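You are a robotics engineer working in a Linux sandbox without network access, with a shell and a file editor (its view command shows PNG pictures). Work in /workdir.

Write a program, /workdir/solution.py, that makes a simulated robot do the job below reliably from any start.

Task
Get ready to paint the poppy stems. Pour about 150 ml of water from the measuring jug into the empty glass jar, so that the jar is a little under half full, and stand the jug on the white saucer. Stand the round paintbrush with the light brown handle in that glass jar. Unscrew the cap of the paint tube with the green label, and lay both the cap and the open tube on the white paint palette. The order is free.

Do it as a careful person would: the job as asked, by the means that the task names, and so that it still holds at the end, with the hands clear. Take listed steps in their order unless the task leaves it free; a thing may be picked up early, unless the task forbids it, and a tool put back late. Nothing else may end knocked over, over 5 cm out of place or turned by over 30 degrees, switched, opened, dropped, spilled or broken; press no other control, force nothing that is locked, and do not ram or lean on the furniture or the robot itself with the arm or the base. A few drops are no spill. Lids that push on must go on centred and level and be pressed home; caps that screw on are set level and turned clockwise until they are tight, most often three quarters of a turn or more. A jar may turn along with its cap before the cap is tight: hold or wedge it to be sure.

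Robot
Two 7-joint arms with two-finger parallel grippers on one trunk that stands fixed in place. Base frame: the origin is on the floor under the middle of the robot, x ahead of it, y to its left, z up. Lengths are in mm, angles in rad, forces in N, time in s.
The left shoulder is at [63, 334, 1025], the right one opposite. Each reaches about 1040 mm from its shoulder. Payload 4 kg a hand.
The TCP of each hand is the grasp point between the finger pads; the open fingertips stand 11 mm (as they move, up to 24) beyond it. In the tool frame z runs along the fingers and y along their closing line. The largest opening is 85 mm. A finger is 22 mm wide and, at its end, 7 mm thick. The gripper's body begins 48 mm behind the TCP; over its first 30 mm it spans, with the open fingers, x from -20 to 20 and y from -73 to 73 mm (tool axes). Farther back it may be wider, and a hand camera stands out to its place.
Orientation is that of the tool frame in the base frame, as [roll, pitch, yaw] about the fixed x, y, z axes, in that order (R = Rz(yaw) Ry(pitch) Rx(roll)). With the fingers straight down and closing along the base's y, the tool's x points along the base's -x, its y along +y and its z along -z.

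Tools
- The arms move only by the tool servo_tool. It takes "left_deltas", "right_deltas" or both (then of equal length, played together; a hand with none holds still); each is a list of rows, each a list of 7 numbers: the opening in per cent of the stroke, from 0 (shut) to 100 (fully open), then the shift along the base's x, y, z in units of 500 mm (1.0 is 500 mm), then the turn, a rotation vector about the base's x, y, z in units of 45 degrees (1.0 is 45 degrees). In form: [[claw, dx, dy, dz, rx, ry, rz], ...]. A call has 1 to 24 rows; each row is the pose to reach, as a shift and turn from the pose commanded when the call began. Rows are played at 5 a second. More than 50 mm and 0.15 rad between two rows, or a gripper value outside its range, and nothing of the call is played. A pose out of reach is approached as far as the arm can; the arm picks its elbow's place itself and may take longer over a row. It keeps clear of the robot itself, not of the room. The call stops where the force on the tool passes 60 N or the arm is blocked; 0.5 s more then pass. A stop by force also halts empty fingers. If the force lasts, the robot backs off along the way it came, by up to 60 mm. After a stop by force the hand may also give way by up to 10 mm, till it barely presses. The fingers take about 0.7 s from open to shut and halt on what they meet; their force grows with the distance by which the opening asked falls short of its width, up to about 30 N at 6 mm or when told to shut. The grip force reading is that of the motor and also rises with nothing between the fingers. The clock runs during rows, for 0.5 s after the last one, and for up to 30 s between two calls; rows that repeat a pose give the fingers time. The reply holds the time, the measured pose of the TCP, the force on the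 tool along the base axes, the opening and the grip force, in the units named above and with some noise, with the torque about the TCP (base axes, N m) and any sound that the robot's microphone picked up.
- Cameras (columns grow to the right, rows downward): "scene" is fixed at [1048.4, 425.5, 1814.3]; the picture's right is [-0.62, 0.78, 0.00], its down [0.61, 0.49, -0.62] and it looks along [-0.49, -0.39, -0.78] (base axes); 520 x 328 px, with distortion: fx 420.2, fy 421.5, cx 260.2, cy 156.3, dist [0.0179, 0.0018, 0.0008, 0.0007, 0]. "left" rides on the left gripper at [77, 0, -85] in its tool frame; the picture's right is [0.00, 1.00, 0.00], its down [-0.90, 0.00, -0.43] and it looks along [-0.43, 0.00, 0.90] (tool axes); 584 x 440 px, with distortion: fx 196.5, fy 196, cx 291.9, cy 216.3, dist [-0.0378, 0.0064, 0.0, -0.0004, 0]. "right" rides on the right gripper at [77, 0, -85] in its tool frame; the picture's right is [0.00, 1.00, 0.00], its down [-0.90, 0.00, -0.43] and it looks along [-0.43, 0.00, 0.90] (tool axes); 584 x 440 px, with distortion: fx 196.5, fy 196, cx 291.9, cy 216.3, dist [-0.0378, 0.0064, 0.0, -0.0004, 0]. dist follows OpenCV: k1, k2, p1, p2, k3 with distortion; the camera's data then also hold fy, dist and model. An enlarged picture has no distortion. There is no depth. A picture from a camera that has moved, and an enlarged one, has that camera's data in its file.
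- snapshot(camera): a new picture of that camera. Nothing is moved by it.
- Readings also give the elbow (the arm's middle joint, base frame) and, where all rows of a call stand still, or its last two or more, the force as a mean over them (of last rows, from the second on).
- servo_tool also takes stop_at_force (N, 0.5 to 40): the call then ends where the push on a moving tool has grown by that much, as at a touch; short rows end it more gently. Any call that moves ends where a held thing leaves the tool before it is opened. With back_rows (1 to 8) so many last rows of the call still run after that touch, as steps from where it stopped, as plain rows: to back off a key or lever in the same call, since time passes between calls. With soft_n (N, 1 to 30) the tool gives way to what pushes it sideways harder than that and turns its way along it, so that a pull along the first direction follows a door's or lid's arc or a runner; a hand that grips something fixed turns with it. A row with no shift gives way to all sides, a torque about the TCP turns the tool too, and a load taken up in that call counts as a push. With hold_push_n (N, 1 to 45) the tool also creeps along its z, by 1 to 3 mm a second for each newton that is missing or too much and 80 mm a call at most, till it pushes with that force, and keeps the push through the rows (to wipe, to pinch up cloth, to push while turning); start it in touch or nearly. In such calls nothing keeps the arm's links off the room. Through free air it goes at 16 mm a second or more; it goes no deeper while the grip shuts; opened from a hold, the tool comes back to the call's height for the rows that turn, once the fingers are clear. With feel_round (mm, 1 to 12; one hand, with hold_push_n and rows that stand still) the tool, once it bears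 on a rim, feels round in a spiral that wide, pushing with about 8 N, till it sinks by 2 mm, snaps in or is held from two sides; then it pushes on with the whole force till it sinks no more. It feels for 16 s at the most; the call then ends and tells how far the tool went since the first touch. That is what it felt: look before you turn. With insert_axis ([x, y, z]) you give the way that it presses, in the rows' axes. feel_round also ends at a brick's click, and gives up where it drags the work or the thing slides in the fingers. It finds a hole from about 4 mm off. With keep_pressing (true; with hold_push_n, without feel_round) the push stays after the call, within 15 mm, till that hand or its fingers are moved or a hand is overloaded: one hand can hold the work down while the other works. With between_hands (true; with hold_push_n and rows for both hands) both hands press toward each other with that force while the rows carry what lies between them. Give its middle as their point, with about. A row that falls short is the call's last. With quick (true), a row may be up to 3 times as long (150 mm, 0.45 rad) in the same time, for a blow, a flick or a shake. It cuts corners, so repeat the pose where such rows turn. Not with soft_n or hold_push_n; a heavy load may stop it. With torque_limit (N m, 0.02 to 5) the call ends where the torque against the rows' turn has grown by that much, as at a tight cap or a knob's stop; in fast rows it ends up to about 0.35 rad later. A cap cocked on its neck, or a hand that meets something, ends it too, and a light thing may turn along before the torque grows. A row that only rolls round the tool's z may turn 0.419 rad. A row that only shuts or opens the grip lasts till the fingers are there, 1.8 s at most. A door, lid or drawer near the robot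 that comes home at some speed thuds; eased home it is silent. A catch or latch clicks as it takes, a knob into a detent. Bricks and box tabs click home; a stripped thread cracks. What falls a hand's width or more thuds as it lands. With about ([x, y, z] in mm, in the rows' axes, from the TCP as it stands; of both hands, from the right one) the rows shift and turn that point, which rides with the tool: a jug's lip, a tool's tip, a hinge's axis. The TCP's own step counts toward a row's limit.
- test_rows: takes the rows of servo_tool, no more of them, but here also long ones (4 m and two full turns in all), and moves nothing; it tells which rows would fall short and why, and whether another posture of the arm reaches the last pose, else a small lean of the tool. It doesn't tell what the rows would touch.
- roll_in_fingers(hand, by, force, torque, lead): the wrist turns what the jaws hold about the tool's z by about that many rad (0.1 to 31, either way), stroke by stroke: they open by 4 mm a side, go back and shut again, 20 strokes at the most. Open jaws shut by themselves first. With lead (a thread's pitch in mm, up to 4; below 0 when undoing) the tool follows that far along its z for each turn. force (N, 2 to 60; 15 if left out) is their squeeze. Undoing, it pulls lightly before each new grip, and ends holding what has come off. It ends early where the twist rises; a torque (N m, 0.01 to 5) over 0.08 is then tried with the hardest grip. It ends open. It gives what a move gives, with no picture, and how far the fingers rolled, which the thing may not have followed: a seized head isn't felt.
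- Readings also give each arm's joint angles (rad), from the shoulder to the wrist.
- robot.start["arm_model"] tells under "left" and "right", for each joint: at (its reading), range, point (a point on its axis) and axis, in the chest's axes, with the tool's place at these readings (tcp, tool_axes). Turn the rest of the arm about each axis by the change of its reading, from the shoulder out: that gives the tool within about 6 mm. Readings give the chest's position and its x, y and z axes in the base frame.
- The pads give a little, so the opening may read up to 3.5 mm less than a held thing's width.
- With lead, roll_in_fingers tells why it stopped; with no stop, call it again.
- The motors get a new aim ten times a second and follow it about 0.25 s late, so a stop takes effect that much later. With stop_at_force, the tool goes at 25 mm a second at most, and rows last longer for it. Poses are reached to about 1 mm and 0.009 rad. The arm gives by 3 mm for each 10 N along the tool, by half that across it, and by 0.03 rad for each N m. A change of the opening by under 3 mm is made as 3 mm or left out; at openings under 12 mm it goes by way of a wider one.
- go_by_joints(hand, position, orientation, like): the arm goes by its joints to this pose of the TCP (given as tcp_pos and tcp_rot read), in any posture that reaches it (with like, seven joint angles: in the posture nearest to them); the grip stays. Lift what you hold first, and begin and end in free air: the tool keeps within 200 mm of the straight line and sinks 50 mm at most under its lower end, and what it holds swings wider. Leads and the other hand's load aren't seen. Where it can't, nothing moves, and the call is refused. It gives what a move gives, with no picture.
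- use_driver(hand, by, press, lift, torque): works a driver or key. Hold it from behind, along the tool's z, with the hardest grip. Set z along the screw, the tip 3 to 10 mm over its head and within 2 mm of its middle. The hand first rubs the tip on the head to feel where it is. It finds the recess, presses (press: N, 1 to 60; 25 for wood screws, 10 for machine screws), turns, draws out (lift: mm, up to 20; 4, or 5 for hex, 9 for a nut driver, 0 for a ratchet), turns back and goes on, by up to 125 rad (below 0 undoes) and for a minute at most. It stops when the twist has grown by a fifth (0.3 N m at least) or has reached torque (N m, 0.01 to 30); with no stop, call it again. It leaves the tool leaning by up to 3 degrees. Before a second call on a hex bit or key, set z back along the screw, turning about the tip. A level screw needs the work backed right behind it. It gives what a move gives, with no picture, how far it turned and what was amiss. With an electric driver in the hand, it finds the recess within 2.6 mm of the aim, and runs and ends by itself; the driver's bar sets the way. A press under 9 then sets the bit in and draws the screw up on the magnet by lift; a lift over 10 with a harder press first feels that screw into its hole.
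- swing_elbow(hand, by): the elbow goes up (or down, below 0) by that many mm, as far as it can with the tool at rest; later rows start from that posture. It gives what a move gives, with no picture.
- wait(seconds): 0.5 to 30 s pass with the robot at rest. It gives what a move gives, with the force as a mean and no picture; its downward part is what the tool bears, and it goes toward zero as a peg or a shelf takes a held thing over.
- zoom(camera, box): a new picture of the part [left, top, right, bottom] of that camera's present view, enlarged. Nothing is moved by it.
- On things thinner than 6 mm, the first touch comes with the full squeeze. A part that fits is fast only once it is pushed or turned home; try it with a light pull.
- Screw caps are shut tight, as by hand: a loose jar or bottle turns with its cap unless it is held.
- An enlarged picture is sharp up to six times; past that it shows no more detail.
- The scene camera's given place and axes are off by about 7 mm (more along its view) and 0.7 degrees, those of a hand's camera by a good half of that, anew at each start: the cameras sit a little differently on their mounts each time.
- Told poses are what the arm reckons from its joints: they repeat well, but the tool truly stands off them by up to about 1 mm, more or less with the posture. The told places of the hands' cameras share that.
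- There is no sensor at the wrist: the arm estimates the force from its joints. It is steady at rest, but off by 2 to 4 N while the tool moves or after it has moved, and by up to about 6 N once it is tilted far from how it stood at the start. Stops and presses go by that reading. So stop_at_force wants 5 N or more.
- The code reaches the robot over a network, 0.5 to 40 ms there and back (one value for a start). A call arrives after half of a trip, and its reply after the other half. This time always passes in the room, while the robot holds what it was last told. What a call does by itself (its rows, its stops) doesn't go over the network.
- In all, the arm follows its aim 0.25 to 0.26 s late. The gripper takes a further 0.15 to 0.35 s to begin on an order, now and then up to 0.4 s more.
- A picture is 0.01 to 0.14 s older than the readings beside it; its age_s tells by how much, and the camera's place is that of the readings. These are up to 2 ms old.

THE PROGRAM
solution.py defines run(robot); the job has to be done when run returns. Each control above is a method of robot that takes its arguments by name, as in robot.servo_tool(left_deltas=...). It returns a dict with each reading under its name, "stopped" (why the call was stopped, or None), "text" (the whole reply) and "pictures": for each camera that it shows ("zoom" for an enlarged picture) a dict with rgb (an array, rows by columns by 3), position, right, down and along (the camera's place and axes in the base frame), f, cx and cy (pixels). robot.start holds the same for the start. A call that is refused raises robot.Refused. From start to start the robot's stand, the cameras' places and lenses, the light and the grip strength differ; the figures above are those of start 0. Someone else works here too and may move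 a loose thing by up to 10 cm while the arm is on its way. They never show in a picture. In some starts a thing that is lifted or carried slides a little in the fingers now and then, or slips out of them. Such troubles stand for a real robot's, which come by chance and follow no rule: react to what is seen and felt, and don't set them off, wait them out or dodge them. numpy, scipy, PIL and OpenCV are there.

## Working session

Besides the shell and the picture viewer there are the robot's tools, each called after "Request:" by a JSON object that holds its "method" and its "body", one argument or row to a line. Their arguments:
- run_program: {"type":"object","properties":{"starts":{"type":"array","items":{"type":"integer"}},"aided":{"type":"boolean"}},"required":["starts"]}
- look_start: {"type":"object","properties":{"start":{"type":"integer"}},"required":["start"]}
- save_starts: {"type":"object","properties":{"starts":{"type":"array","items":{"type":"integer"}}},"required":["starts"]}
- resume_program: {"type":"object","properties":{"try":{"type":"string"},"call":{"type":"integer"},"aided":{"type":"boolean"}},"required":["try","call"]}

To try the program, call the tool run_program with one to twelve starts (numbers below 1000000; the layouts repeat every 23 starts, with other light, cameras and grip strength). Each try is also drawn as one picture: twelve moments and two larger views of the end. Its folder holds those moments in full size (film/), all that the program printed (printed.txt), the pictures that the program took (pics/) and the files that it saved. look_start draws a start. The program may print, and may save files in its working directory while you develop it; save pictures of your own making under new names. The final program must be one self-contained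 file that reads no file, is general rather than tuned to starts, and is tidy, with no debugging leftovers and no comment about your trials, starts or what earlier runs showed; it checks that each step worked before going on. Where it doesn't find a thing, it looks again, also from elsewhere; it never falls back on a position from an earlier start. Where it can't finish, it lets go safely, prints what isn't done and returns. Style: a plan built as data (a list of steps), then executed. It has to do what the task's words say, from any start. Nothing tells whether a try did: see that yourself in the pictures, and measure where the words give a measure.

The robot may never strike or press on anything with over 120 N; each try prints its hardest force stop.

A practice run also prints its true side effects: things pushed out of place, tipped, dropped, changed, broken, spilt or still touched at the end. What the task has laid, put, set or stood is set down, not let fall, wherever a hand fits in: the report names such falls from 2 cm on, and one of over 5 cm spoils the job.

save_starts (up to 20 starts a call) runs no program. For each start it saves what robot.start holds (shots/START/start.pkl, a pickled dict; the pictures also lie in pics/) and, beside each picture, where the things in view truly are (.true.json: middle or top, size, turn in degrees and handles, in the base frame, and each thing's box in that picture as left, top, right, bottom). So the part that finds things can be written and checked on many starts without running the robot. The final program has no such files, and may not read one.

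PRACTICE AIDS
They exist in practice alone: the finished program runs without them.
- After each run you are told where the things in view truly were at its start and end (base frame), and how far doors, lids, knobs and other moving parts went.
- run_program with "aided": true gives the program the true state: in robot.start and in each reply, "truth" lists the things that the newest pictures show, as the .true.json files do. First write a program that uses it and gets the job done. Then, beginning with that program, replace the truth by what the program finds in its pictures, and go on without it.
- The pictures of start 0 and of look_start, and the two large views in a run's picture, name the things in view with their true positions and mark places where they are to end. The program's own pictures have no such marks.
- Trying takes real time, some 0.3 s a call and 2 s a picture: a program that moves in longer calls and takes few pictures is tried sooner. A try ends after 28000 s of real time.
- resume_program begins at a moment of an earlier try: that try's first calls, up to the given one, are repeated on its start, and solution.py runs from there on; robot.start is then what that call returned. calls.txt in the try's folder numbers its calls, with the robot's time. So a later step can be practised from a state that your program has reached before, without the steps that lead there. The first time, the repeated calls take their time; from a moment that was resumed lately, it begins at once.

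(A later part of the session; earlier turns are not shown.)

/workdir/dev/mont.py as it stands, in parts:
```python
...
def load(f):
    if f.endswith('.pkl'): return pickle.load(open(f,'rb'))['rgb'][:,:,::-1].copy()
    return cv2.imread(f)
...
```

View /workdir/v/m.png

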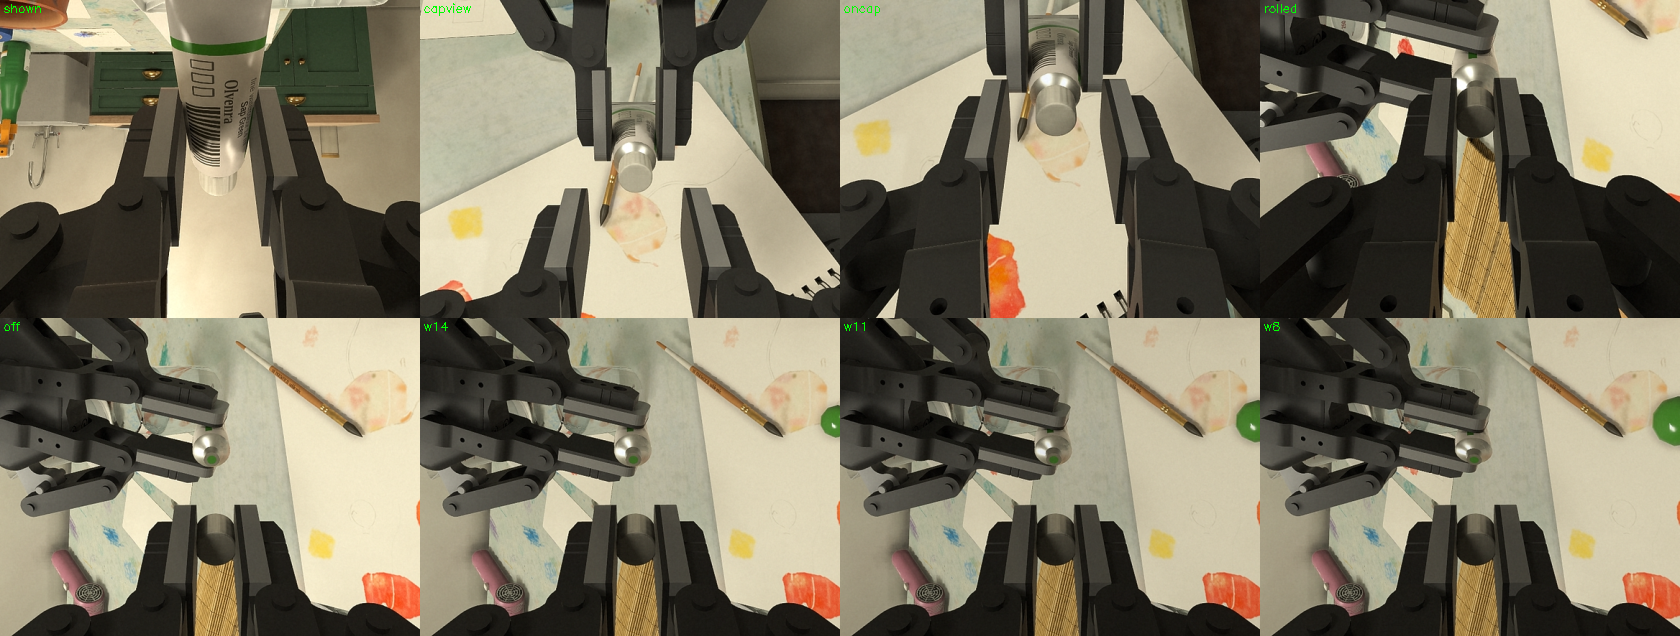

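```bash
cd /workdir; ls; ls dev; ls runs; cat dev/base.py dev/kin.py dev/cal.py dev/rig.py dev/b.sh dev/lg.sh dev/vol.py
```

```text
dev
pics
runs
shots
solution.py
start0
truth.txt
v
b.sh
base.py
cal.py
e1.py
e2.py
e3.py
e4.py
e5.py
e6.py
e7.py
e8.py
e9.py
kin.py
lg.sh
mont.py
rig.py
start.py
tools.py
vol.py
003_start3
004_start3
005_start3
006_start3
007_start1
007_start10
007_start2
007_start3
008_start1
009_start1
010_start1
011_start3
012_start1
013_start1
import numpy as np, cv2, pickle
from scipy.spatial.transform import Rotation as Rot

def unit(v):
    v=np.asarray(v,float); return v/np.linalg.norm(v)
def frame(z,x):
    z=unit(z); x=np.asarray(x,float); x=unit(x-z*(x@z)); return np.column_stack([x,np.cross(z,x),z])
def rv(v): return Rot.from_rotvec(v).as_matrix()
DOWN=frame([0,0,-1],[-1,0,0])
class Rig:
    def __init__(s,robot):
        s.r=robot; s.last=robot.start; s.grip={}; s.n=0
        for h in('left','right'):
            s.grip[h]=100 if s.last[h+'_finger_gap']>83 else 0
    def pose(s,h):
        return np.array(s.last[h+'_tcp_pos']),Rot.from_euler('xyz',s.last[h+'_tcp_rot']).as_matrix()
    def call(s,name,**k):
        o=getattr(s.r,name)(**k)
        if 'left_tcp_pos' in o: s.last=o
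        return o
    def move(s,h,p=None,R=None,grip=None,step=40,turn=0.12,hold=1,**k):
        p0,R0=s.pose(h)
        p=p0 if p is None else np.asarray(p,float); R=R0 if R is None else R
        if grip is not None: s.grip[h]=grip
        d=p-p0; w=Rot.from_matrix(R@R0.T).as_rotvec()
        n=int(max(1,np.ceil(np.linalg.norm(d)/step),np.ceil(np.linalg.norm(w)/turn)))
        done=0;o=None
        while done<n:
            m=min(n-done,24-hold)
            rows=[[s.grip[h],*(d*i/n/500),*(w*i/n/(np.pi/4))] for i in range(1,m+1)]
            done+=m
            if done==n: rows+=[rows[-1]]*hold
            o=s.call('servo_tool',**{h+'_deltas':[[float(x) for x in r] for r in rows]},**k)
            if o['stopped']: log('STOPPED',o['stopped'][:110]); break
        return o
    def save(s,name,pic):
        pickle.dump(pic,open(name+'.pkl','wb'))
    def snap(s,cam,name):
        o=s.r.snapshot(camera=cam); s.save(name,o['pictures'][cam]); return o['pictures'][cam]
    def zoom(s,cam,box,name):
        o=s.r.zoom(camera=cam,box=[float(b) for b in box]); s.save(name,o['pictures']['zoom']); return o['pictures']['zoom']
    def zoom_at(s,cam,pic,P,half,name):
        u,v=project(pic,P); H,W=pic['rgb'].shape[:2]; u=np.clip(u,half,W-half); v=np.clip(v,half*.75,H-half*.75); return s.zoom(cam,[u-half,v-half*0.75,u+half,v+half*.75],name)
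def project(pic,P):
    d=np.asarray(P,float)-pic['position']; z=d@pic['along']; x=d@pic['right']/z; y=d@pic['down']/z
    k=pic.get('dist')
    if k is not None:
        r2=x*x+y*y; g=1+k[0]*r2+k[1]*r2*r2
        x,y=x*g+2*k[2]*x*y+k[3]*(r2+2*x*x),y*g+k[2]*(r2+2*y*y)+2*k[3]*x*y
    return np.stack([pic['cx']+pic['f']*x,pic['cy']+pic.get('fy',pic['f'])*y],-1)
def truth(o):
    return {t['name']:t for t in o['truth']} if isinstance(o['truth'],list) else o['truth']
CAM_P=np.array([77.,0,-85])
_a=np.arctan2(0.4287,0.9034)
CAM_R=np.column_stack([[0,1,0],[-np.cos(_a),0,-np.sin(_a)],[-np.sin(_a),0,np.cos(_a)]])
def look(c,yaw,pitch):
    "camera under the hand; pitch: degrees under the horizon"
    y,p=np.radians([yaw,pitch])
    al=np.array([np.cos(y)*np.cos(p),np.sin(y)*np.cos(p),-np.sin(p)])
    ri=np.array([-np.sin(y),np.cos(y),0])
    R=np.column_stack([ri,np.cross(al,ri),al])@CAM_R.T
    return np.array(c)-R@CAM_P,R
def tool(side,lean=0,toward=0):
    "side: azimuth of the camera side; lean: degrees off straight down, pointing toward that azimuth"
    a,t=np.radians([side,toward])
    R=frame([0,0,-1],[np.cos(a),np.sin(a),0])
    return rv(np.radians(lean)*np.array([np.sin(t),-np.cos(t),0]))@R
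def rpy(R): return [float(v) for v in Rot.from_matrix(R).as_euler('xyz')]
def aim(T,dist,R):
    return np.array(T,float)-dist*R[:,2]-R@CAM_P
class Arm:
    def __init__(s,start,h):
        m=start['arm_model'][h]
        C=np.array(start['chest axes']).T; o=np.array(start['chest position'])
        s.at=np.array(m['at']); s.lim=np.array(m['range'])
        s.pt=np.array(m['point'])@C.T+o; s.ax=np.array([unit(a) for a in m['axis']])@C.T
        s.tcp=C@np.array(m['tcp'])+o; s.R0=Rot.from_matrix(C@np.array(m['tool_axes']).T).as_matrix()
    def fk(s,q):
        R=np.eye(3); t=np.zeros(3); P=[];A=[]
        for k in range(7):
            P.append(R@s.pt[k]+t); A.append(R@s.ax[k])
            Q=rv(s.ax[k]*(q[k]-s.at[k])); t=t+R@(s.pt[k]-Q@s.pt[k]); R=R@Q
        return R@s.tcp+t,R@s.R0,np.array(P),np.array(A)
    def ik(s,p,R,like,it=60):
        q=np.array(like,float)
        for _ in range(it):
            p1,R1,P,A=s.fk(q)
            e=np.r_[(p-p1)/300,Rot.from_matrix(R@R1.T).as_rotvec()]
            J=np.vstack([np.cross(A,p1-P).T/300,A.T])
            Ji=J.T@np.linalg.inv(J@J.T+1e-4*np.eye(6))
            dq=Ji@e+0.3*(np.eye(7)-Ji@J)@(like-q)
            q=np.clip(q+dq*min(1,0.4/max(np.abs(dq).max(),1e-9)),s.lim[:,0],s.lim[:,1])
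        p1,R1,P,A=s.fk(q)
        return q,np.linalg.norm(p-p1)+300*Rot.from_matrix(R@R1.T).magnitude()
from scipy.optimize import least_squares
def rays(pic,uv):
    uv=np.asarray(uv,float)
    d=pic['along']+((uv[...,0]-pic['cx'])/pic['f'])[...,None]*pic['right']+((uv[...,1]-pic['cy'])/pic.get('fy',pic['f']))[...,None]*pic['down']
    return d/np.linalg.norm(d,axis=-1,keepdims=True)
def fixed(pic,x):
    R=pic['tcp'][1]; Q=R@rv(x[3:6]/300)@R.T
    o=dict(pic); o['position']=pic['position']+R@x[:3]
    for k in('right','down','along'): o[k]=Q@pic[k]
    return o
def tracks(pics,T,half=260,s=1.2):
    us=np.arange(-half,half,1/s)
    G=np.array(T,float)+us[None,:,None]*np.array([0,1,0])+us[:,None,None]*np.array([1,0,0])
    ims=[];ok=[]
    for p in pics:
        uv=project(p,G).astype(np.float32)
        g=cv2.cvtColor(p['rgb'],cv2.COLOR_RGB2GRAY).astype(np.float32)
        im=np.log(cv2.remap(g,uv[...,0],uv[...,1],cv2.INTER_CUBIC,borderMode=cv2.BORDER_REPLICATE).clip(0)+20)
        ims.append(cv2.GaussianBlur(im,(0,0),1.0)-cv2.GaussianBlur(im,(0,0),6))
        H,W=g.shape
        ok.append(cv2.erode(((uv[...,0]>0)&(uv[...,0]<W-1)&(uv[...,1]>0)&(uv[...,1]<H-1)).astype(np.uint8),np.ones((31,31)),borderValue=0))
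    seen=np.sum(ok,0); b,r=13,26
    out=[]
    for ref in range(len(pics)):
        m=((seen>=3)&(ok[ref]>0)).astype(np.uint8); m[:b+r]=m[-b-r:]=m[:,:b+r]=m[:,-b-r:]=0
        for x,y in cv2.goodFeaturesToTrack(ims[ref].clip(-.15,.15),150,0.01,16,mask=m,blockSize=11)[:,0].astype(int):
            t=np.full((len(pics),2),np.nan); t[ref]=project(pics[ref],G[y,x])
            for k in range(len(pics)):
                if k==ref: continue
                c=cv2.matchTemplate(ims[k][y-b-r:y+b+r+1,x-b-r:x+b+r+1],ims[ref][y-b:y+b+1,x-b:x+b+1],cv2.TM_CCOEFF_NORMED)
                j,i=np.unravel_index(c.argmax(),c.shape)
                if c[j,i]<0.8 or not(0<i<2*r and 0<j<2*r) or not ok[k][y+j-r,x+i-r]: continue
                g=np.array([c[j,i+1]-c[j,i-1],c[j+1,i]-c[j-1,i]])/2
                xy=(c[j+1,i+1]+c[j-1,i-1]-c[j+1,i-1]-c[j-1,i+1])/4
                Hs=np.array([[c[j,i+1]+c[j,i-1]-2*c[j,i],xy],[xy,c[j+1,i]+c[j-1,i]-2*c[j,i]]])
                if np.linalg.eigvalsh(Hs)[1]>-0.01: continue
                d=np.array([i-r,j-r])-np.linalg.solve(Hs,g)
                t[k]=project(pics[k],G[y,x]+np.array([d[1],d[0],0])/s)
            if np.isfinite(t[:,0]).sum()>=3: out.append(t)
    return np.array(out)
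def calibrate(pics,tr):
    w=np.isfinite(tr[...,0]); tr=np.nan_to_num(tr)
    def solve(x):
        ps=[fixed(p,x) for p in pics]
        D=np.stack([rays(p,tr[:,k]) for k,p in enumerate(ps)],1); O=np.array([p['position'] for p in ps])
        M=(np.eye(3)-D[...,None]*D[...,None,:])*w[...,None,None]
        X=np.linalg.solve(M.sum(1),np.einsum('nkij,kj->ni',M,O)[...,None])[...,0]
        return X,np.einsum('nkij,nkj->nki',M,X[:,None]-O)
    x=np.zeros(6)
    for sc in(2,0.7,0.3):
        x=least_squares(lambda x:np.r_[np.linalg.norm(solve(x)[1],axis=(1,2)),x*0.02],x,loss='cauchy',f_scale=sc).x
    X,r=solve(x); e=np.linalg.norm(r,axis=(1,2))
    return x,X,e
LOG=open('log.txt','w')
def log(*a):
    print(*[np.round(x,2).tolist() if isinstance(x,(np.ndarray,float)) else x for x in a],file=LOG,flush=True)
class Rig2(Rig):
    def __init__(s,robot):
        Rig.__init__(s,robot)
        s.arm={h:Arm(robot.start,h) for h in('left','right')} if 'arm_model' in robot.start else {h:Arm(START,h) for h in('left','right')}
        s.cal={'left':np.zeros(6),'right':np.zeros(6)}
    def q(s,h): return np.array(s.last[h+'_joint angles'])
    def posture(s,h,p,R):
        a=s.arm[h]; q0=s.q(h); best=None
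        d=p-R[:,2]*310-a.pt[1]; az=-np.arctan2(d[1],d[0])
        for q5,q7 in((0,0),(0,2.4),(0,-2.4),(1.3,0),(-1.3,0),(1.3,2.4),(-1.3,-2.4),(1.3,-2.4),(-1.3,2.4)):
            q,e=a.ik(p,R,np.array([az,.6,0,1.2,q5,1.3,q7]),40)
            if e>1: continue
            P=a.fk(q)[2]
            margin=np.minimum(q-a.lim[:,0],a.lim[:,1]-q)
            c=np.sum(np.maximum(0,0.5-margin)**2)*8+0.05*np.sum((q-q0)**2)+q[2]**2*.5+0.1*q[4]**2+max(0,-430-P[3,1])*0.1
            if best is None or c<best[0]: best=(c,q)
        return None if best is None else best[1]
    def jump(s,h,p,R):
        p=np.array(p,float); q=s.posture(h,p,R)
        o=s.call('go_by_joints',hand=h,position=[float(v) for v in p],orientation=rpy(R),like=[float(v) for v in q])
        log('jump',h,o['t'],o['stopped'],q,s.q(h),o[h+'_elbow'],s.pose(h)[0]-p)
        return o
    def shot(s,h,name,box=(146,30,438,250)):
        o=s.r.zoom(camera=h,box=[float(b) for b in box]); p=o['pictures']['zoom']; p['tcp']=s.pose(h) if h!='scene' else None; p['truth']=o.get('truth'); s.save(name,p); return p
    def campic(s,h):
        if h=='scene': return s.scene
        p,R=s.pose(h); C=R@CAM_R
        return dict(position=p+R@CAM_P,right=C[:,0],down=C[:,1],along=C[:,2],f=196.5,fy=196,cx=291.9,cy=216.3)
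    def shot_at(s,h,name,P,mm):
        c=s.campic(h); u,v=project(c,P); half=mm*c['f']/((np.array(P)-c['position'])@c['along'])
        W,H=(520,328) if h=='scene' else (584,440); half=min(half,W/2); hv=half*H/W
        u=np.clip(u,half,W-half); v=np.clip(v,hv,H-hv)
        return s.shot(h,name,[u-half,v-hv,u+half,v+hv])
    def true(s,name,o=None):
        for t in (o or s.last).get('truth') or []:
            if t['name']==name: return t
    def path(s,h,poses,grip=None,hold=1,**k):
        if grip is not None: s.grip[h]=grip
        poses=list(poses)+[poses[-1]]*hold
        p0,R0=s.pose(h)
        for i in range(0,len(poses),24):
            rows=[[float(x) for x in(s.grip[h],*((p-p0)/500),*(Rot.from_matrix(R@R0.T).as_rotvec()/(np.pi/4)))] for p,R in poses[i:i+24]]
            o=s.call('servo_tool',**{h+'_deltas':rows},**k); p0,R0=poses[i:i+24][-1]
            if o['stopped']: log('STOPPED',o['stopped']); break
        return o
    def state(s,h,tag=''):
        o=s.last; log(tag,o['t'],h,s.pose(h)[0],'F',o[h+'_force'],'T',o[h+'_torque'],'gap',o[h+'_finger_gap'],o[h+'_finger_force'],'q',s.q(h),'el',o[h+'_elbow'],o['stopped'])
Z=np.array([0,0,1.])
def hv(deg): a=np.radians(deg); return np.array([np.cos(a),np.sin(a),0])
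def az(v): return np.degrees(np.arctan2(v[1],v[0]))
cd /workdir; cat dev/base.py dev/kin.py dev/cal.py dev/start.py dev/rig.py dev/$1.py > solution.py
d=${1:-$(ls -d /workdir/runs/*|tail -1)}; grep -v jump $d/log.txt | sed 's/ q \[.*\] / /; s/\.0\b//g; s/stopped in row.*changed by.*/TOUCH/' | cut -c1-${W:-200}
def jug_r(h): return 47.6+0.0615*h
def jug_volume(h):
    z=np.linspace(2.5,h,50); return np.trapezoid(np.pi*jug_r(z)**2,z)/1000
def retained(tilt,lip=69.):
    t=np.radians(tilt); z=np.linspace(2.5,145,200); r=jug_r(z)
    edge=np.clip((lip-(145-z)/np.tan(t))/r,-1,1)
    return np.trapezoid(r*r*(np.arccos(edge)-edge*np.sqrt(1-edge**2)),z)/1000
```

```bash
cd /workdir; cat dev/e7.py dev/e9.py dev/tools.py dev/mont.py; head -c 600 dev/start.py
```

```text
Z=np.array([0,0,1.])
def hv(deg): a=np.radians(deg); return np.array([np.cos(a),np.sin(a),0])
def az(v): return np.degrees(np.arctan2(v[1],v[0]))
def run(robot):
    g=Rig2(robot); g.scene={k:v for k,v in robot.start['pictures']['scene'].items() if k!='dist'}
    NAMES=['measuring jug','glass jar','saucer','round paintbrush','sap green paint tube','paint palette','tube cap']
    known={}
    def upd(o):
        for t in o.get('truth') or []:
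            n=t['name']
            if n=='tube cap' and np.linalg.norm(np.array(t['centre'])-known.get(n,known.get(NAMES[4],t))['centre'])>60 and t['centre'][0]>700: continue
            if n in NAMES:
                if n in known and n not in busy and np.linalg.norm(np.array(t['centre'])-known[n]['centre'])>4: log('MOVED',o.get('t'),n,known[n]['centre'],known[n]['yaw'],'->',t['centre'],t['yaw'],'tcp',g.pose('left')[0],g.pose('right')[0])
                known[n]=t
    busy=set(); upd(robot.start)
    call=g.call
    def call2(name,**k):
        o=call(name,**k); upd(o); return o
    g.call=call2
    def see(cam='scene'): upd(robot.snapshot(camera=cam))
    def C(n): return np.array(known[n]['centre'])
    def inhand(tag,n,h='right'):
        p,R=g.pose(h); t=known[n]; log('IN',tag,g.last['t'],n,np.round(R.T@(C(n)-p)),t['yaw'],t['tilt'],'z',t['centre'][2],'gap',g.last[h+'_finger_gap'],g.last[h+'_finger_force'])
    g.jump('left',[480,250,1100],tool(120))
    g.jump('right',[480,-200,1100],tool(0)); see()
    # jug
    n='measuring jug'; pos=None
    for it in range(3):
        u=hv(known[n]['yaw']); J=C(n)*[1,1,0]-15*u+750*Z
        H=J+77.5*u+126*Z; R=tool(az(u)+90)
        if pos is not None and np.linalg.norm(H-pos)<3: break
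        pos=H; g.jump('right',H+110*Z,R); g.move('right',H+60*Z,R,grip=75)
    g.move('right',H,R,step=15,stop_at_force=12); busy.add(n)
    g.move('right',H,R,grip=0,hold=5); inhand('shut',n)
    RJ=frame([0,0,1],-u); hp=RJ.T@(H-J); hR=RJ.T@R; LIP=np.array([71.,0,145])
    def at(tilt,phi=100):
        jar=C('glass jar')*[1,1,0]+855*Z
        Q=rv([0,0,np.radians(phi)])@rv([0,np.radians(tilt),0])
        lip=jar+hv(phi)*np.interp(tilt,[0,30,48],[-60,-30,-8])+[0,0,np.interp(tilt,[0,30,48,60],[70,45,25,16])]
        return lip+Q@(hp-LIP),Q@hR
    g.move('right',H+[0,0,30],R,step=8); inhand('lift',n)
    g.move('right',*at(0),step=15,turn=.05); inhand('at',n)
    g.path('right',[at(t) for t in np.arange(2,50.1,2)]); inhand('50',n)
    g.path('right',[at(x) for x in np.arange(50.5,63.1,.5)]); g.call('wait',seconds=3); inhand('63',n)
    g.path('right',[at(t) for t in np.arange(62,-.1,-2)]); inhand('back',n)
    P=C('saucer')*[1,1,0]+760*Z+hp
    g.move('right',P+[0,0,30],hR,step=15,turn=.07); inhand('over',n); P=C('saucer')*[1,1,0]+760*Z+hp
    g.move('right',P+[0,0,30],hR)
    g.move('right',P-[0,0,8],hR,step=5,stop_at_force=7); inhand('down',n)
    g.move('right',grip=75,hold=5); g.move('right',P+[0,0,100],hR)
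    # tube
    n='sap green paint tube'; pos=None; see()
    for it in range(3):
        d=hv(known[n]['yaw']+90); R=tool(az(d)+180,15,az(d)); G=C(n)*[1,1,0]+13*d+758*Z
        if pos is not None and np.linalg.norm(G-pos)<3: break
        pos=G; g.jump('right',G+130*Z,R); g.move('right',G-R[:,2]*60,R,grip=45); see('right')
    busy|={n,'tube cap'}
    g.move('right',G-R[:,2]*12,R,step=8,stop_at_force=6); g.state('right','tubedown')
    if g.last['stopped']: g.move('right',g.pose('right')[0]+2.5*Z,R)
    g.move('right',grip=0,hold=6); inhand('shut',n); p,R=g.pose('right')
    ax=R.T@unit(d+0.05*Z); cap=R.T@(C(n)+39*d+2*Z-p)
    g.move('right',p+40*Z,R,step=10); inhand('lift',n); g.snap('right','tubeheld')
    g.move('right',p+160*Z,R,step=25); inhand('lift2',n)
    R=tool(-90,50,90); M=np.array([520,0,950.]); g.jump('right',M,R); see('right'); inhand('shown',n)
    p,R=g.pose('right'); a=R@ax; K=p+R@cap; log('cap',K,C('tube cap'))
    RL=frame(-a,[0,-1,1]); g.jump('left',K+a*90,RL); g.move('left',K+a*50,RL,grip=35); g.shot('left','capview',(195,150,389,296))
    upd(robot.zoom(camera='left',box=[195,150,389,296])); K=C('tube cap')
    g.move('left',K+a*19,RL,step=6,stop_at_force=8); g.state('left','oncap'); g.shot('left','oncap',(195,200,389,346))
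    o=g.call('roll_in_fingers',hand='left',by=-14,force=15,lead=-1.5); log(o['text'].replace('\n',' | ')[-600:]); g.grip['left']=0
    g.state('left','rolled'); g.shot('left','rolled',(195,200,389,346)); inhand('rolled',n); inhand('rolled','tube cap','left')
    p,RL=g.pose('left'); g.move('left',p+a*50,RL,step=6); g.shot('left','off',(195,150,389,296)); inhand('off','tube cap','left');  inhand('off',n)
    g.move('left',p+a*120,RL)
    B=C('paint palette')*[1,1,0]+760*Z; T=B+[45,0,0]
    g.jump('left',T+120*Z,tool(90)); see('left'); inhand('over','tube cap','left'); T=C('paint palette')*[1,1,0]+760*Z+[45,0,0]
    g.move('left',T+45*Z,tool(90)); g.move('left',T+20*Z,tool(90),step=5,stop_at_force=6); g.state('left','capdown'); inhand('down','tube cap','left')
    g.move('left',g.pose('left')[0]+1.5*Z,tool(90)); g.move('left',grip=30,hold=4); g.move('left',T+100*Z,tool(90)); g.snap('left','capleft')
    g.jump('left',[450,450,1100],tool(90))
    R=tool(-125,15,55); T=C('paint palette')*[1,1,0]+760*Z+[-20,-45,0]
    g.jump('right',T+120*Z,R); see('right'); inhand('over',n)
    g.move('right',T+45*Z,R); g.move('right',T+15*Z,R,step=5,stop_at_force=6); g.state('right','tubedown'); inhand('down',n)
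    g.move('right',g.pose('right')[0]+1.5*Z,R); g.move('right',grip=40,hold=4); g.move('right',T+120*Z,R); g.snap('right','tubeleft')
    # brush
    n='round paintbrush'; pos=None; see()
    for it in range(3):
        d=hv(known[n]['yaw']-90); R=tool(az(d)+180); G=C(n)-60*d
        if pos is not None and np.linalg.norm(G-pos)<3: break
        pos=G; g.jump('right',G+160*Z,R); g.move('right',G+70*Z,R,grip=28); see('right')
    busy.add(n)
    g.move('right',G+16*Z,R,step=8,stop_at_force=6); g.state('right','brushdown')
    g.move('right',grip=0,hold=6); inhand('shut',n); p,R=g.pose('right')
    g.move('right',p+40*Z,R,step=10); inhand('lift',n); g.snap('right','brushheld')
    g.move('right',p+270*Z,R,step=30); see(); inhand('lift2',n)
    R=tool(-60,63,-60); b=-R[:,0]; tip=np.array([-142,0,16.])
    def foot(): return C('glass jar')*[1,1,0]-hv(-60)*28+756*Z
    g.jump('right',foot()-b*150-R@tip,R); inhand('over',n)
    g.move('right',foot()-b*150-R@tip,R)
    g.move('right',foot()-b*20-R@tip,R,step=15); inhand('in',n)
    g.move('right',foot()-b*1-R@tip,R,step=4,stop_at_force=5); inhand('bottom',n); g.shot_at('scene','brushin',C('glass jar')+40*Z,130)
    g.move('right',grip=30,hold=5); g.move('right',g.pose('right')[0]-R[:,2]*70,R,step=15); g.shot_at('scene','brushend',C('glass jar')+40*Z,130)
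    g.jump('right',[480,-200,1100],tool(0)); see()
    for n in NAMES: log('END',n,known[n]['centre'],known[n]['yaw'],known[n]['tilt'],known[n]['foot_top_z'])
S,W=15,17
def run(robot):
    g=Rig2(robot); g.scene={}; n='sap green paint tube'
    def st(tag):
        t=g.true(n); p,R=g.pose('right'); o=g.last
        log(tag,o['t'],o['right_finger_gap'],o['right_finger_force'],t and (np.round(R.T@(t['centre']-p)),t['yaw'],t['tilt']),o['stopped'])
    d=hv(91); R=tool(az(d)+180,15,az(d)); C=np.array([461,-193,758.])
    G=C+S*d
    g.jump('right',G+130*Z,R)
    g.move('right',G-R[:,2]*50,R,grip=32); g.snap('right','a')
    g.move('right',G-R[:,2]*18.5,R,step=8,stop_at_force=6); st('down')
    g.move('right',grip=W/.85,hold=5); st('shut'); p,R=g.pose('right'); ax=R.T@unit(d+0.05*Z)
    g.move('right',p+40*Z,R,step=10); st('lift')
    g.move('right',p+160*Z,R,step=25); st('lift2')
    R=tool(-90,50,90); M=np.array([520,0,950.]); g.jump('right',M,R); st('shown'); g.shot('right','shown',(195,200,389,346))
    p,R=g.pose('right'); a=R@ax; K=p+R[:,2]*18.5+a*(39-S)
    RL=frame(-a,[0,-1,1]); g.jump('left',K+a*90,RL); g.move('left',K+a*50,RL,grip=35); o=g.shot('left','capview',(195,150,389,296))
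    K2=np.array(g.true('tube cap',o)['centre']); log(K,K2); K=K2
    g.move('left',K+a*19,RL,step=6,stop_at_force=8); g.state('left','oncap'); g.shot('left','oncap',(195,200,389,346))
    o=g.call('roll_in_fingers',hand='left',by=-14,force=12,lead=-1.5); log(o['text'].replace('\n',' | ')[-100:]); g.grip['left']=0
    g.state('left','rolled'); g.shot('left','rolled',(195,200,389,346)); st('rolled')
    p,RL=g.pose('left'); g.move('left',p+a*50,RL,step=6); g.shot('left','off',(195,150,389,296)); st('off')
    for w in (14,11,8):
        g.move('right',grip=w/.85,hold=5); g.call('wait',seconds=4); st(w); g.shot('left',f'w{w}',(195,150,389,296))
import sys; sys.path.insert(0,'/workdir/dev')
from base import *
from mont import *
import json,glob
def L(f):
    if f.endswith('.pkl'): return pickle.load(open(f,'rb'))
    d=json.load(open(f[:-4]+'.json')); d={k:(np.array(v) if isinstance(v,list) else v) for k,v in d.items()}
    d['rgb']=cv2.imread(f)[:,:,::-1].copy(); return d
def rect(pic,O,U,V,ur,vr,s,grid=None):
    us=np.arange(ur[0],ur[1],1/s); vs=np.arange(vr[0],vr[1],1/s)
    P=np.array(O,float)+us[None,:,None]*np.array(U,float)+vs[:,None,None]*np.array(V,float)
    uv=project(pic,P).astype(np.float32)
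    im=cv2.remap(pic['rgb'][:,:,::-1],uv[...,0],uv[...,1],cv2.INTER_CUBIC)
    if grid:
        ov=im.copy()
        for u in range(int(np.ceil(ur[0]/grid))*grid,int(ur[1]),grid):
            x=int(round((u-ur[0])*s)); cv2.line(ov,(x,0),(x,im.shape[0]),(255,255,0),1); cv2.putText(im,str(u),(x+2,10),0,0.35,(0,255,255),1); cv2.putText(ov,str(u),(x+2,10),0,0.35,(0,255,255),1)
        for v in range(int(np.ceil(vr[0]/grid))*grid,int(vr[1]),grid):
            y=int(round((v-vr[0])*s)); cv2.line(ov,(0,y),(im.shape[1],y),(255,255,0),1); cv2.putText(im,str(v),(2,y-2),0,0.35,(0,255,255),1); cv2.putText(ov,str(v),(2,y-2),0,0.35,(0,255,255),1)
        im=cv2.addWeighted(im,0.8,ov,0.2,0)
    return im
def stretch(im,lo=1,hi=99):
    a,b=np.percentile(im[im.sum(-1)>0],[lo,hi]); return np.clip((im-a)/(b-a)*255,0,255).astype(np.uint8)
exec(open('/workdir/dev/kin.py').read()); exec(open('/workdir/dev/cal.py').read())
np.set_printoptions(precision=2,suppress=True,linewidth=200)
def draw(pic,curves,scale=1,col=(0,255,0)):
    im=stretch(pic['rgb'][:,:,::-1],0.5,99.5); im=cv2.resize(im,None,fx=scale,fy=scale,interpolation=cv2.INTER_CUBIC)
    for c in curves:
        for u,v in project(pic,c):
            u,v=int(round((u+.5)*scale-.5)),int(round((v+.5)*scale-.5))
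            if 0<=u<im.shape[1] and 0<=v<im.shape[0]: im[v,u]=col; im[v,max(u-1,0)]=col
    return im
import sys,pickle,cv2,numpy as np,os
def load(f):
    if f.endswith('.pkl'): return pickle.load(open(f,'rb'))['rgb'][:,:,::-1].copy()
    return cv2.imread(f)
def mont(files,cols,out,W=None,label=True):
    ims=[load(f) if isinstance(f,str) else f for f in files]
    if W: ims=[cv2.resize(i,(W,int(i.shape[0]*W/i.shape[1])),interpolation=cv2.INTER_AREA if W<i.shape[1] else cv2.INTER_CUBIC) for i in ims]
    h=max(i.shape[0] for i in ims); w=max(i.shape[1] for i in ims)
    rows=(len(ims)+cols-1)//cols
    o=np.zeros((rows*h,cols*w,3),np.uint8)
    for k,i in enumerate(ims):
        y,x=k//cols*h,k%cols*w
        o[y:y+i.shape[0],x:x+i.shape[1]]=i
        if label and isinstance(files[k],str): cv2.putText(o,'/'.join(files[k].split('/')[-2:])[-28:-4],(x+3,y+12),0,0.4,(0,255,0),1)
    cv2.imwrite(out,o)
if __name__=='__main__':
    mont(sys.argv[3:],int(sys.argv[1]),'/workdir/v/m.png',int(sys.argv[2]) or None)
START={'arm_model': {'left': {'at': [0.56531, 0.45431, -0.11519, 0.92468, 0.05166, 1.76523, 2.48256], 'range': [[-3.05433, 3.05433], [-2.19911, 2.19911], [-3.05433, 3.05433], [0.03491, 2.53073], [-3.05433, 3.05433], [-2.04204, 2.04204], [-3.05433, 3.05433]], 'point': [[60.0, 330.0, -128.4], [62.9, 334.5, 0.0], [144.2, 290.5, 189.0], [218.3, 236.0, 378.4], [376.0, 105.8, 419.0], [458.0, 42.0, 439.4], [457.9, 41.9, 271.9]], 'axis': [[0.0, 0.0, -1.0], [0.5357, 0.8444, 0.0], [0.3705, -0.2351, 0.8986], [0.6194, 0.7835, -0.0504], [0.7757, -0.6009, 0.193], [0.6123, 0.7906, 0.0003], [0.0, 0.0004, -1.0
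```

View /workdir/start0/pics/000_scene.png

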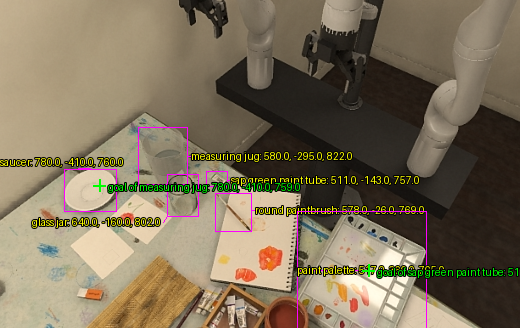

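```bash
cd /workdir; ls shots/0 shots/0/pics; python3 - <<'E'
import json
d=json.load(open('shots/0/pics/'+sorted(f for f in __import__('os').listdir('shots/0/pics') if 'scene.true' in f)[0]))
for t in (d if isinstance(d,list) else d.get('things',d)): print({k:v for k,v in t.items() if k in('name','centre','size','yaw')})
E
python3 dev/mont.py 4 390 $(for i in 0 1 2 3 4 5 6 7 8 9 10 11; do ls shots/$i/pics/*scene.png; done)
```

```text
shots/0:
pics
start.pkl

shots/0/pics:
000_left.json
000_left.png
000_left.true.json
000_right.json
000_right.png
000_right.true.json
000_scene.json
000_scene.png
000_scene.true.json
{'name': 'measuring jug', 'centre': [580.0, -295.0, 822.0], 'size': [173.0, 120.0, 145.0], 'yaw': -90.0}
{'name': 'glass jar', 'centre': [640.0, -160.0, 802.0], 'size': [76.0, 76.0, 105.0], 'yaw': -90.0}
{'name': 'saucer', 'centre': [780.0, -410.0, 760.0], 'size': [150.0, 148.0, 20.0], 'yaw': -90.0}
{'name': 'round paintbrush', 'centre': [578.0, -26.0, 769.0], 'size': [7.0, 7.0, 164.0], 'yaw': 168.0}
{'name': 'sap green paint tube', 'centre': [511.0, -143.0, 757.0], 'size': [25.0, 17.0, 77.0], 'yaw': 1.0}
{'name': 'paint palette', 'centre': [517.0, 366.0, 765.0], 'size': [234.0, 327.0, 13.0], 'yaw': -84.0}
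```

View /workdir/v/m.png

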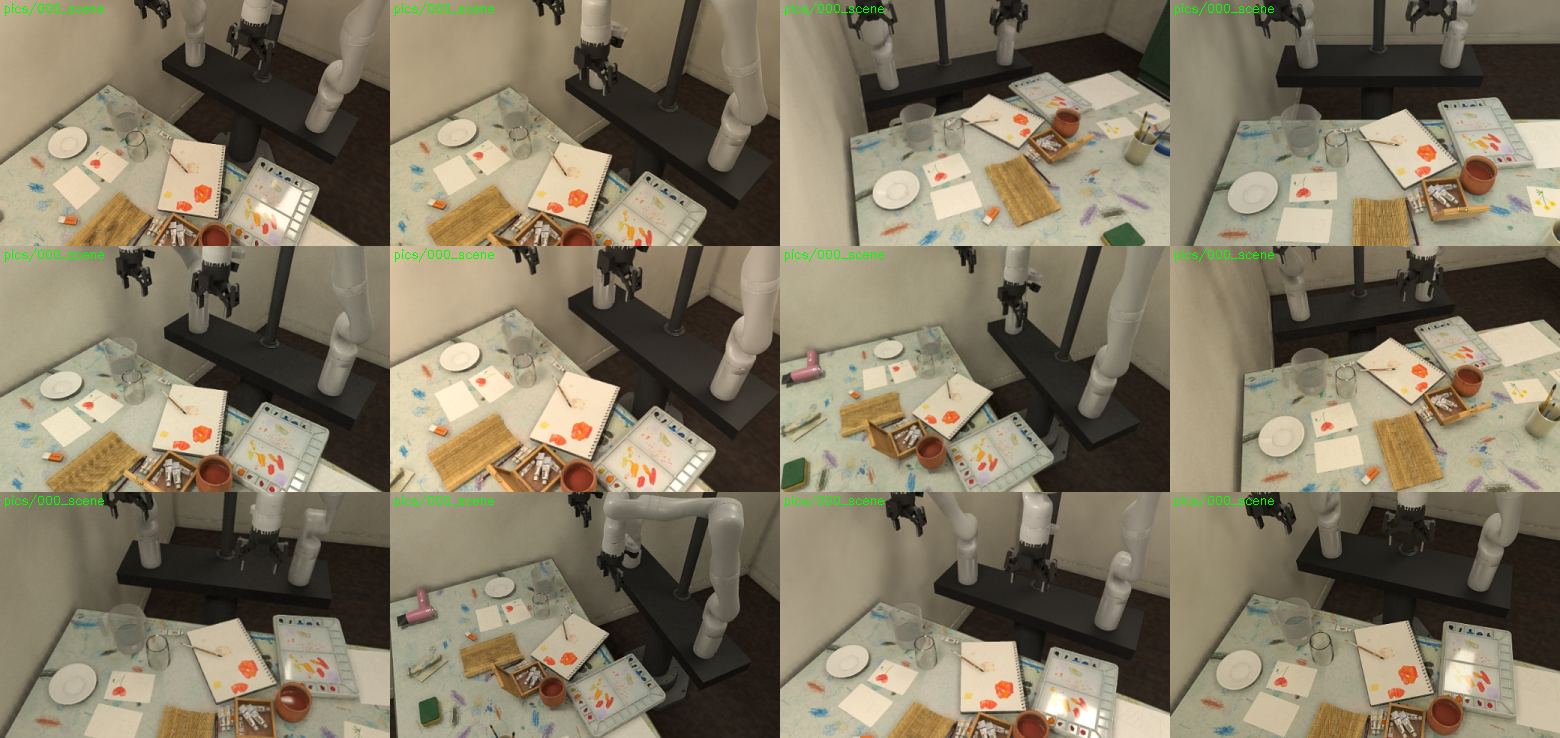

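```bash
cd /workdir; cat dev/e5.py dev/e6.py; ls runs/007_start1 runs/010_start1 | head -120 | tr '\n' ' '; python3 -c "
import pickle
p=pickle.load(open('runs/010_start1/jartop.pkl','rb')); print({k:(v.shape if k=='rgb' else v) for k,v in p.items() if k not in('truth',)})"
```

```text
def run(robot):
    g=Rig2(robot); g.scene={k:v for k,v in robot.start['pictures']['scene'].items() if k!='dist'}
    g.jump('left',[480,250,1100],tool(180))
    g.jump('right',[480,-200,1100],tool(180))
    def tr(tag):
        t=g.true('measuring jug'); log(tag,t['centre'],t['yaw'],t['tilt'],t['foot_top_z'],t['handles'])
    for name,R,r,z,op in(('A',tool(90),95,858,55),('B',tool(90,18,90),93,850,55),('C',tool(180),80,876,75),('D',tool(180),80,866,75)):
        t=g.true('measuring jug'); a=np.radians(t['yaw']); u=np.array([np.cos(a),np.sin(a),0])
        J=np.array(t['centre'])*[1,1,0]-15*u
        H=J+r*u+[0,0,z]; R=rv([0,0,a+np.pi/2])@R
        g.jump('right',H-R[:,2]*110,R)
        g.move('right',H-R[:,2]*60,R,grip=op)
        g.move('right',H,R,step=15,stop_at_force=12); g.state('right',name+' down'); H=g.pose('right')[0]
        g.move('right',H,R,grip=0,hold=5); g.state('right','shut'); tr('shut')
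        g.move('right',H+[0,0,25],R,step=5); g.state('right','lift'); tr('lift')
        g.snap('right',name+'h'); g.shot_at('scene',name+'s',H+[0,50,0],150)
        g.call('wait',seconds=3); tr('wait')
        g.move('right',H,R,step=5); tr('set')
        g.move('right',H,R,grip=op,hold=5); g.move('right',H-R[:,2]*90,R); tr('free')
def run(robot):
    g=Rig2(robot); g.scene={k:v for k,v in robot.start['pictures']['scene'].items() if k!='dist'}
    g.jump('left',[480,250,1100],tool(170))
    g.jump('right',[480,-200,1100],tool(0))
    def tr(tag):
        t=g.true('measuring jug'); log(tag,t and (t['centre'],t['yaw'],t['tilt'],t['foot_top_z'],t['handles']))
    t=g.true('measuring jug'); a=np.radians(t['yaw']); u=np.array([np.cos(a),np.sin(a),0])
    jar=np.array(g.true('glass jar')['centre'])*[1,1,0]+[0,0,855]
    sau=np.array(g.true('saucer')['centre'])*[1,1,0]+[0,0,750]
    J=np.array(t['centre'])*[1,1,0]-15*u+[0,0,750]
    def top(P,name,d=300):
        R=tool(0); g.jump('right',aim(P,d,R),R); g.shot_at('right',name,P,100)
    top(J+[0,0,60],'jugtop0')
    g.shot('right','fing85',(195,200,389,346))
    H=J+78*u+[0,0,126]; R=tool(0)
    g.jump('right',H+[0,0,110],R)
    g.move('right',H+[0,0,60],R,grip=75)
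    g.move('right',H,R,step=15,stop_at_force=12)
    g.move('right',H,R,grip=0,hold=5); g.state('right','shut'); tr('shut'); g.snap('right','h0')
    RJ=frame([0,0,1],-u); hp=RJ.T@(H-J); hR=RJ.T@R; LIP=np.array([71.,0,145])
    def at(tilt,phi=100):
        Q=rv([0,0,np.radians(phi)])@rv([0,np.radians(tilt),0]); d=np.array([np.cos(np.radians(phi)),np.sin(np.radians(phi)),0])
        lip=jar+d*np.interp(tilt,[0,30,48],[-60,-30,-8])+[0,0,np.interp(tilt,[0,30,48,60],[70,45,25,16])]
        return lip+Q@(hp-LIP),Q@hR
    g.move('right',H+[0,0,30],R,step=8); tr('lift')
    g.move('right',*at(0),step=15,turn=.05); tr('at')
    g.path('right',[at(t) for t in np.arange(2,50.1,2)]); tr('50'); g.state('right')
    p,Rl=look(jar+[-170,110,0],-33,12); g.jump('left',p,Rl); g.snap('left','lfull')
    cur=50
    for t in (54,58,61,64,67,70,73):
        g.path('right',[at(x) for x in np.arange(cur+.5,t+.1,.5)],hold=1); cur=t
        g.shot_at('left',f'p{t}a',jar-[0,0,30],110)
        g.call('wait',seconds=2); tr(t); g.state('right')
        g.shot_at('left',f'p{t}b',jar-[0,0,55],80); g.snap('right',f'h{t}')
    g.path('right',[at(t) for t in np.arange(cur-2,-.1,-2)]+[at(0)]); tr('back')
    for k,(c,pi) in enumerate((([-170,110,-30],5),([-150,100,50],30),([-120,80,110],50))):
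        p,Rl=look(jar+c,-33,pi); g.jump('left',p,Rl); g.shot_at('left',f'q{k}',jar-[0,0,55],80)
    g.jump('left',[480,250,1100],tool(170))
    Q=np.eye(3); P=sau+Q@hp
    g.move('right',P+[0,0,50],Q@hR,step=15,turn=.07); tr('over'); g.state('right')
    g.move('right',P-[0,0,3],Q@hR,step=5,stop_at_force=7); tr('down'); g.state('right')
    g.move('right',grip=75,hold=5); tr('open'); g.move('right',P+[0,0,100],Q@hR); tr('free')
    top(sau+[0,0,60],'jugtop1',270); tr('end'); top(jar-[0,0,60],'jartop',250)
    g.move('right',grip=0,hold=6); g.shot('right','fing0',(195,200,389,346))
runs/007_start1: calls.txt film film.png left0.pkl left1.pkl left2.pkl left3.pkl left4.pkl left_full.pkl pics printed.txt right0.pkl right1.pkl right2.pkl right3.pkl right4.pkl right_full.pkl solution.py xr.npy  runs/010_start1: calls.txt film film.png fing0.pkl fing85.pkl h0.pkl h54.pkl h58.pkl h61.pkl h64.pkl h67.pkl h70.pkl h73.pkl jartop.pkl jugtop0.pkl jugtop1.pkl lfull.pkl log.txt p54a.pkl p54b.pkl p58a.pkl p58b.pkl p61a.pkl p61b.pkl p64a.pkl p64b.pkl p67a.pkl p67b.pkl p70a.pkl p70b.pkl p73a.pkl p73b.pkl pics printed.txt q0.pkl q1.pkl q2.pkl solution.py {'position': array([ 589.1, -208.5, 1046. ]), 'right': array([ 0.0045, -1.    ,  0.0024]), 'down': array([-0.902 , -0.003 ,  0.4316]), 'along': array([-0.4316, -0.0041, -0.902 ]), 'f': 638.2, 'cx': 292.1, 'cy': 534.0, 'age_s': 0.029, 'rgb': (443, 584, 3), 'tcp': (array([ 512.4, -209.8,  960.2]), array([[ 9.99995500e-01,  2.99997614e-03,  1.07779214e-05],
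       [ 2.99999550e-03, -9.99989046e-01, -3.59262969e-03],
       [ 0.00000000e+00,  3.59264586e-03, -9.99993546e-01]]))}
```

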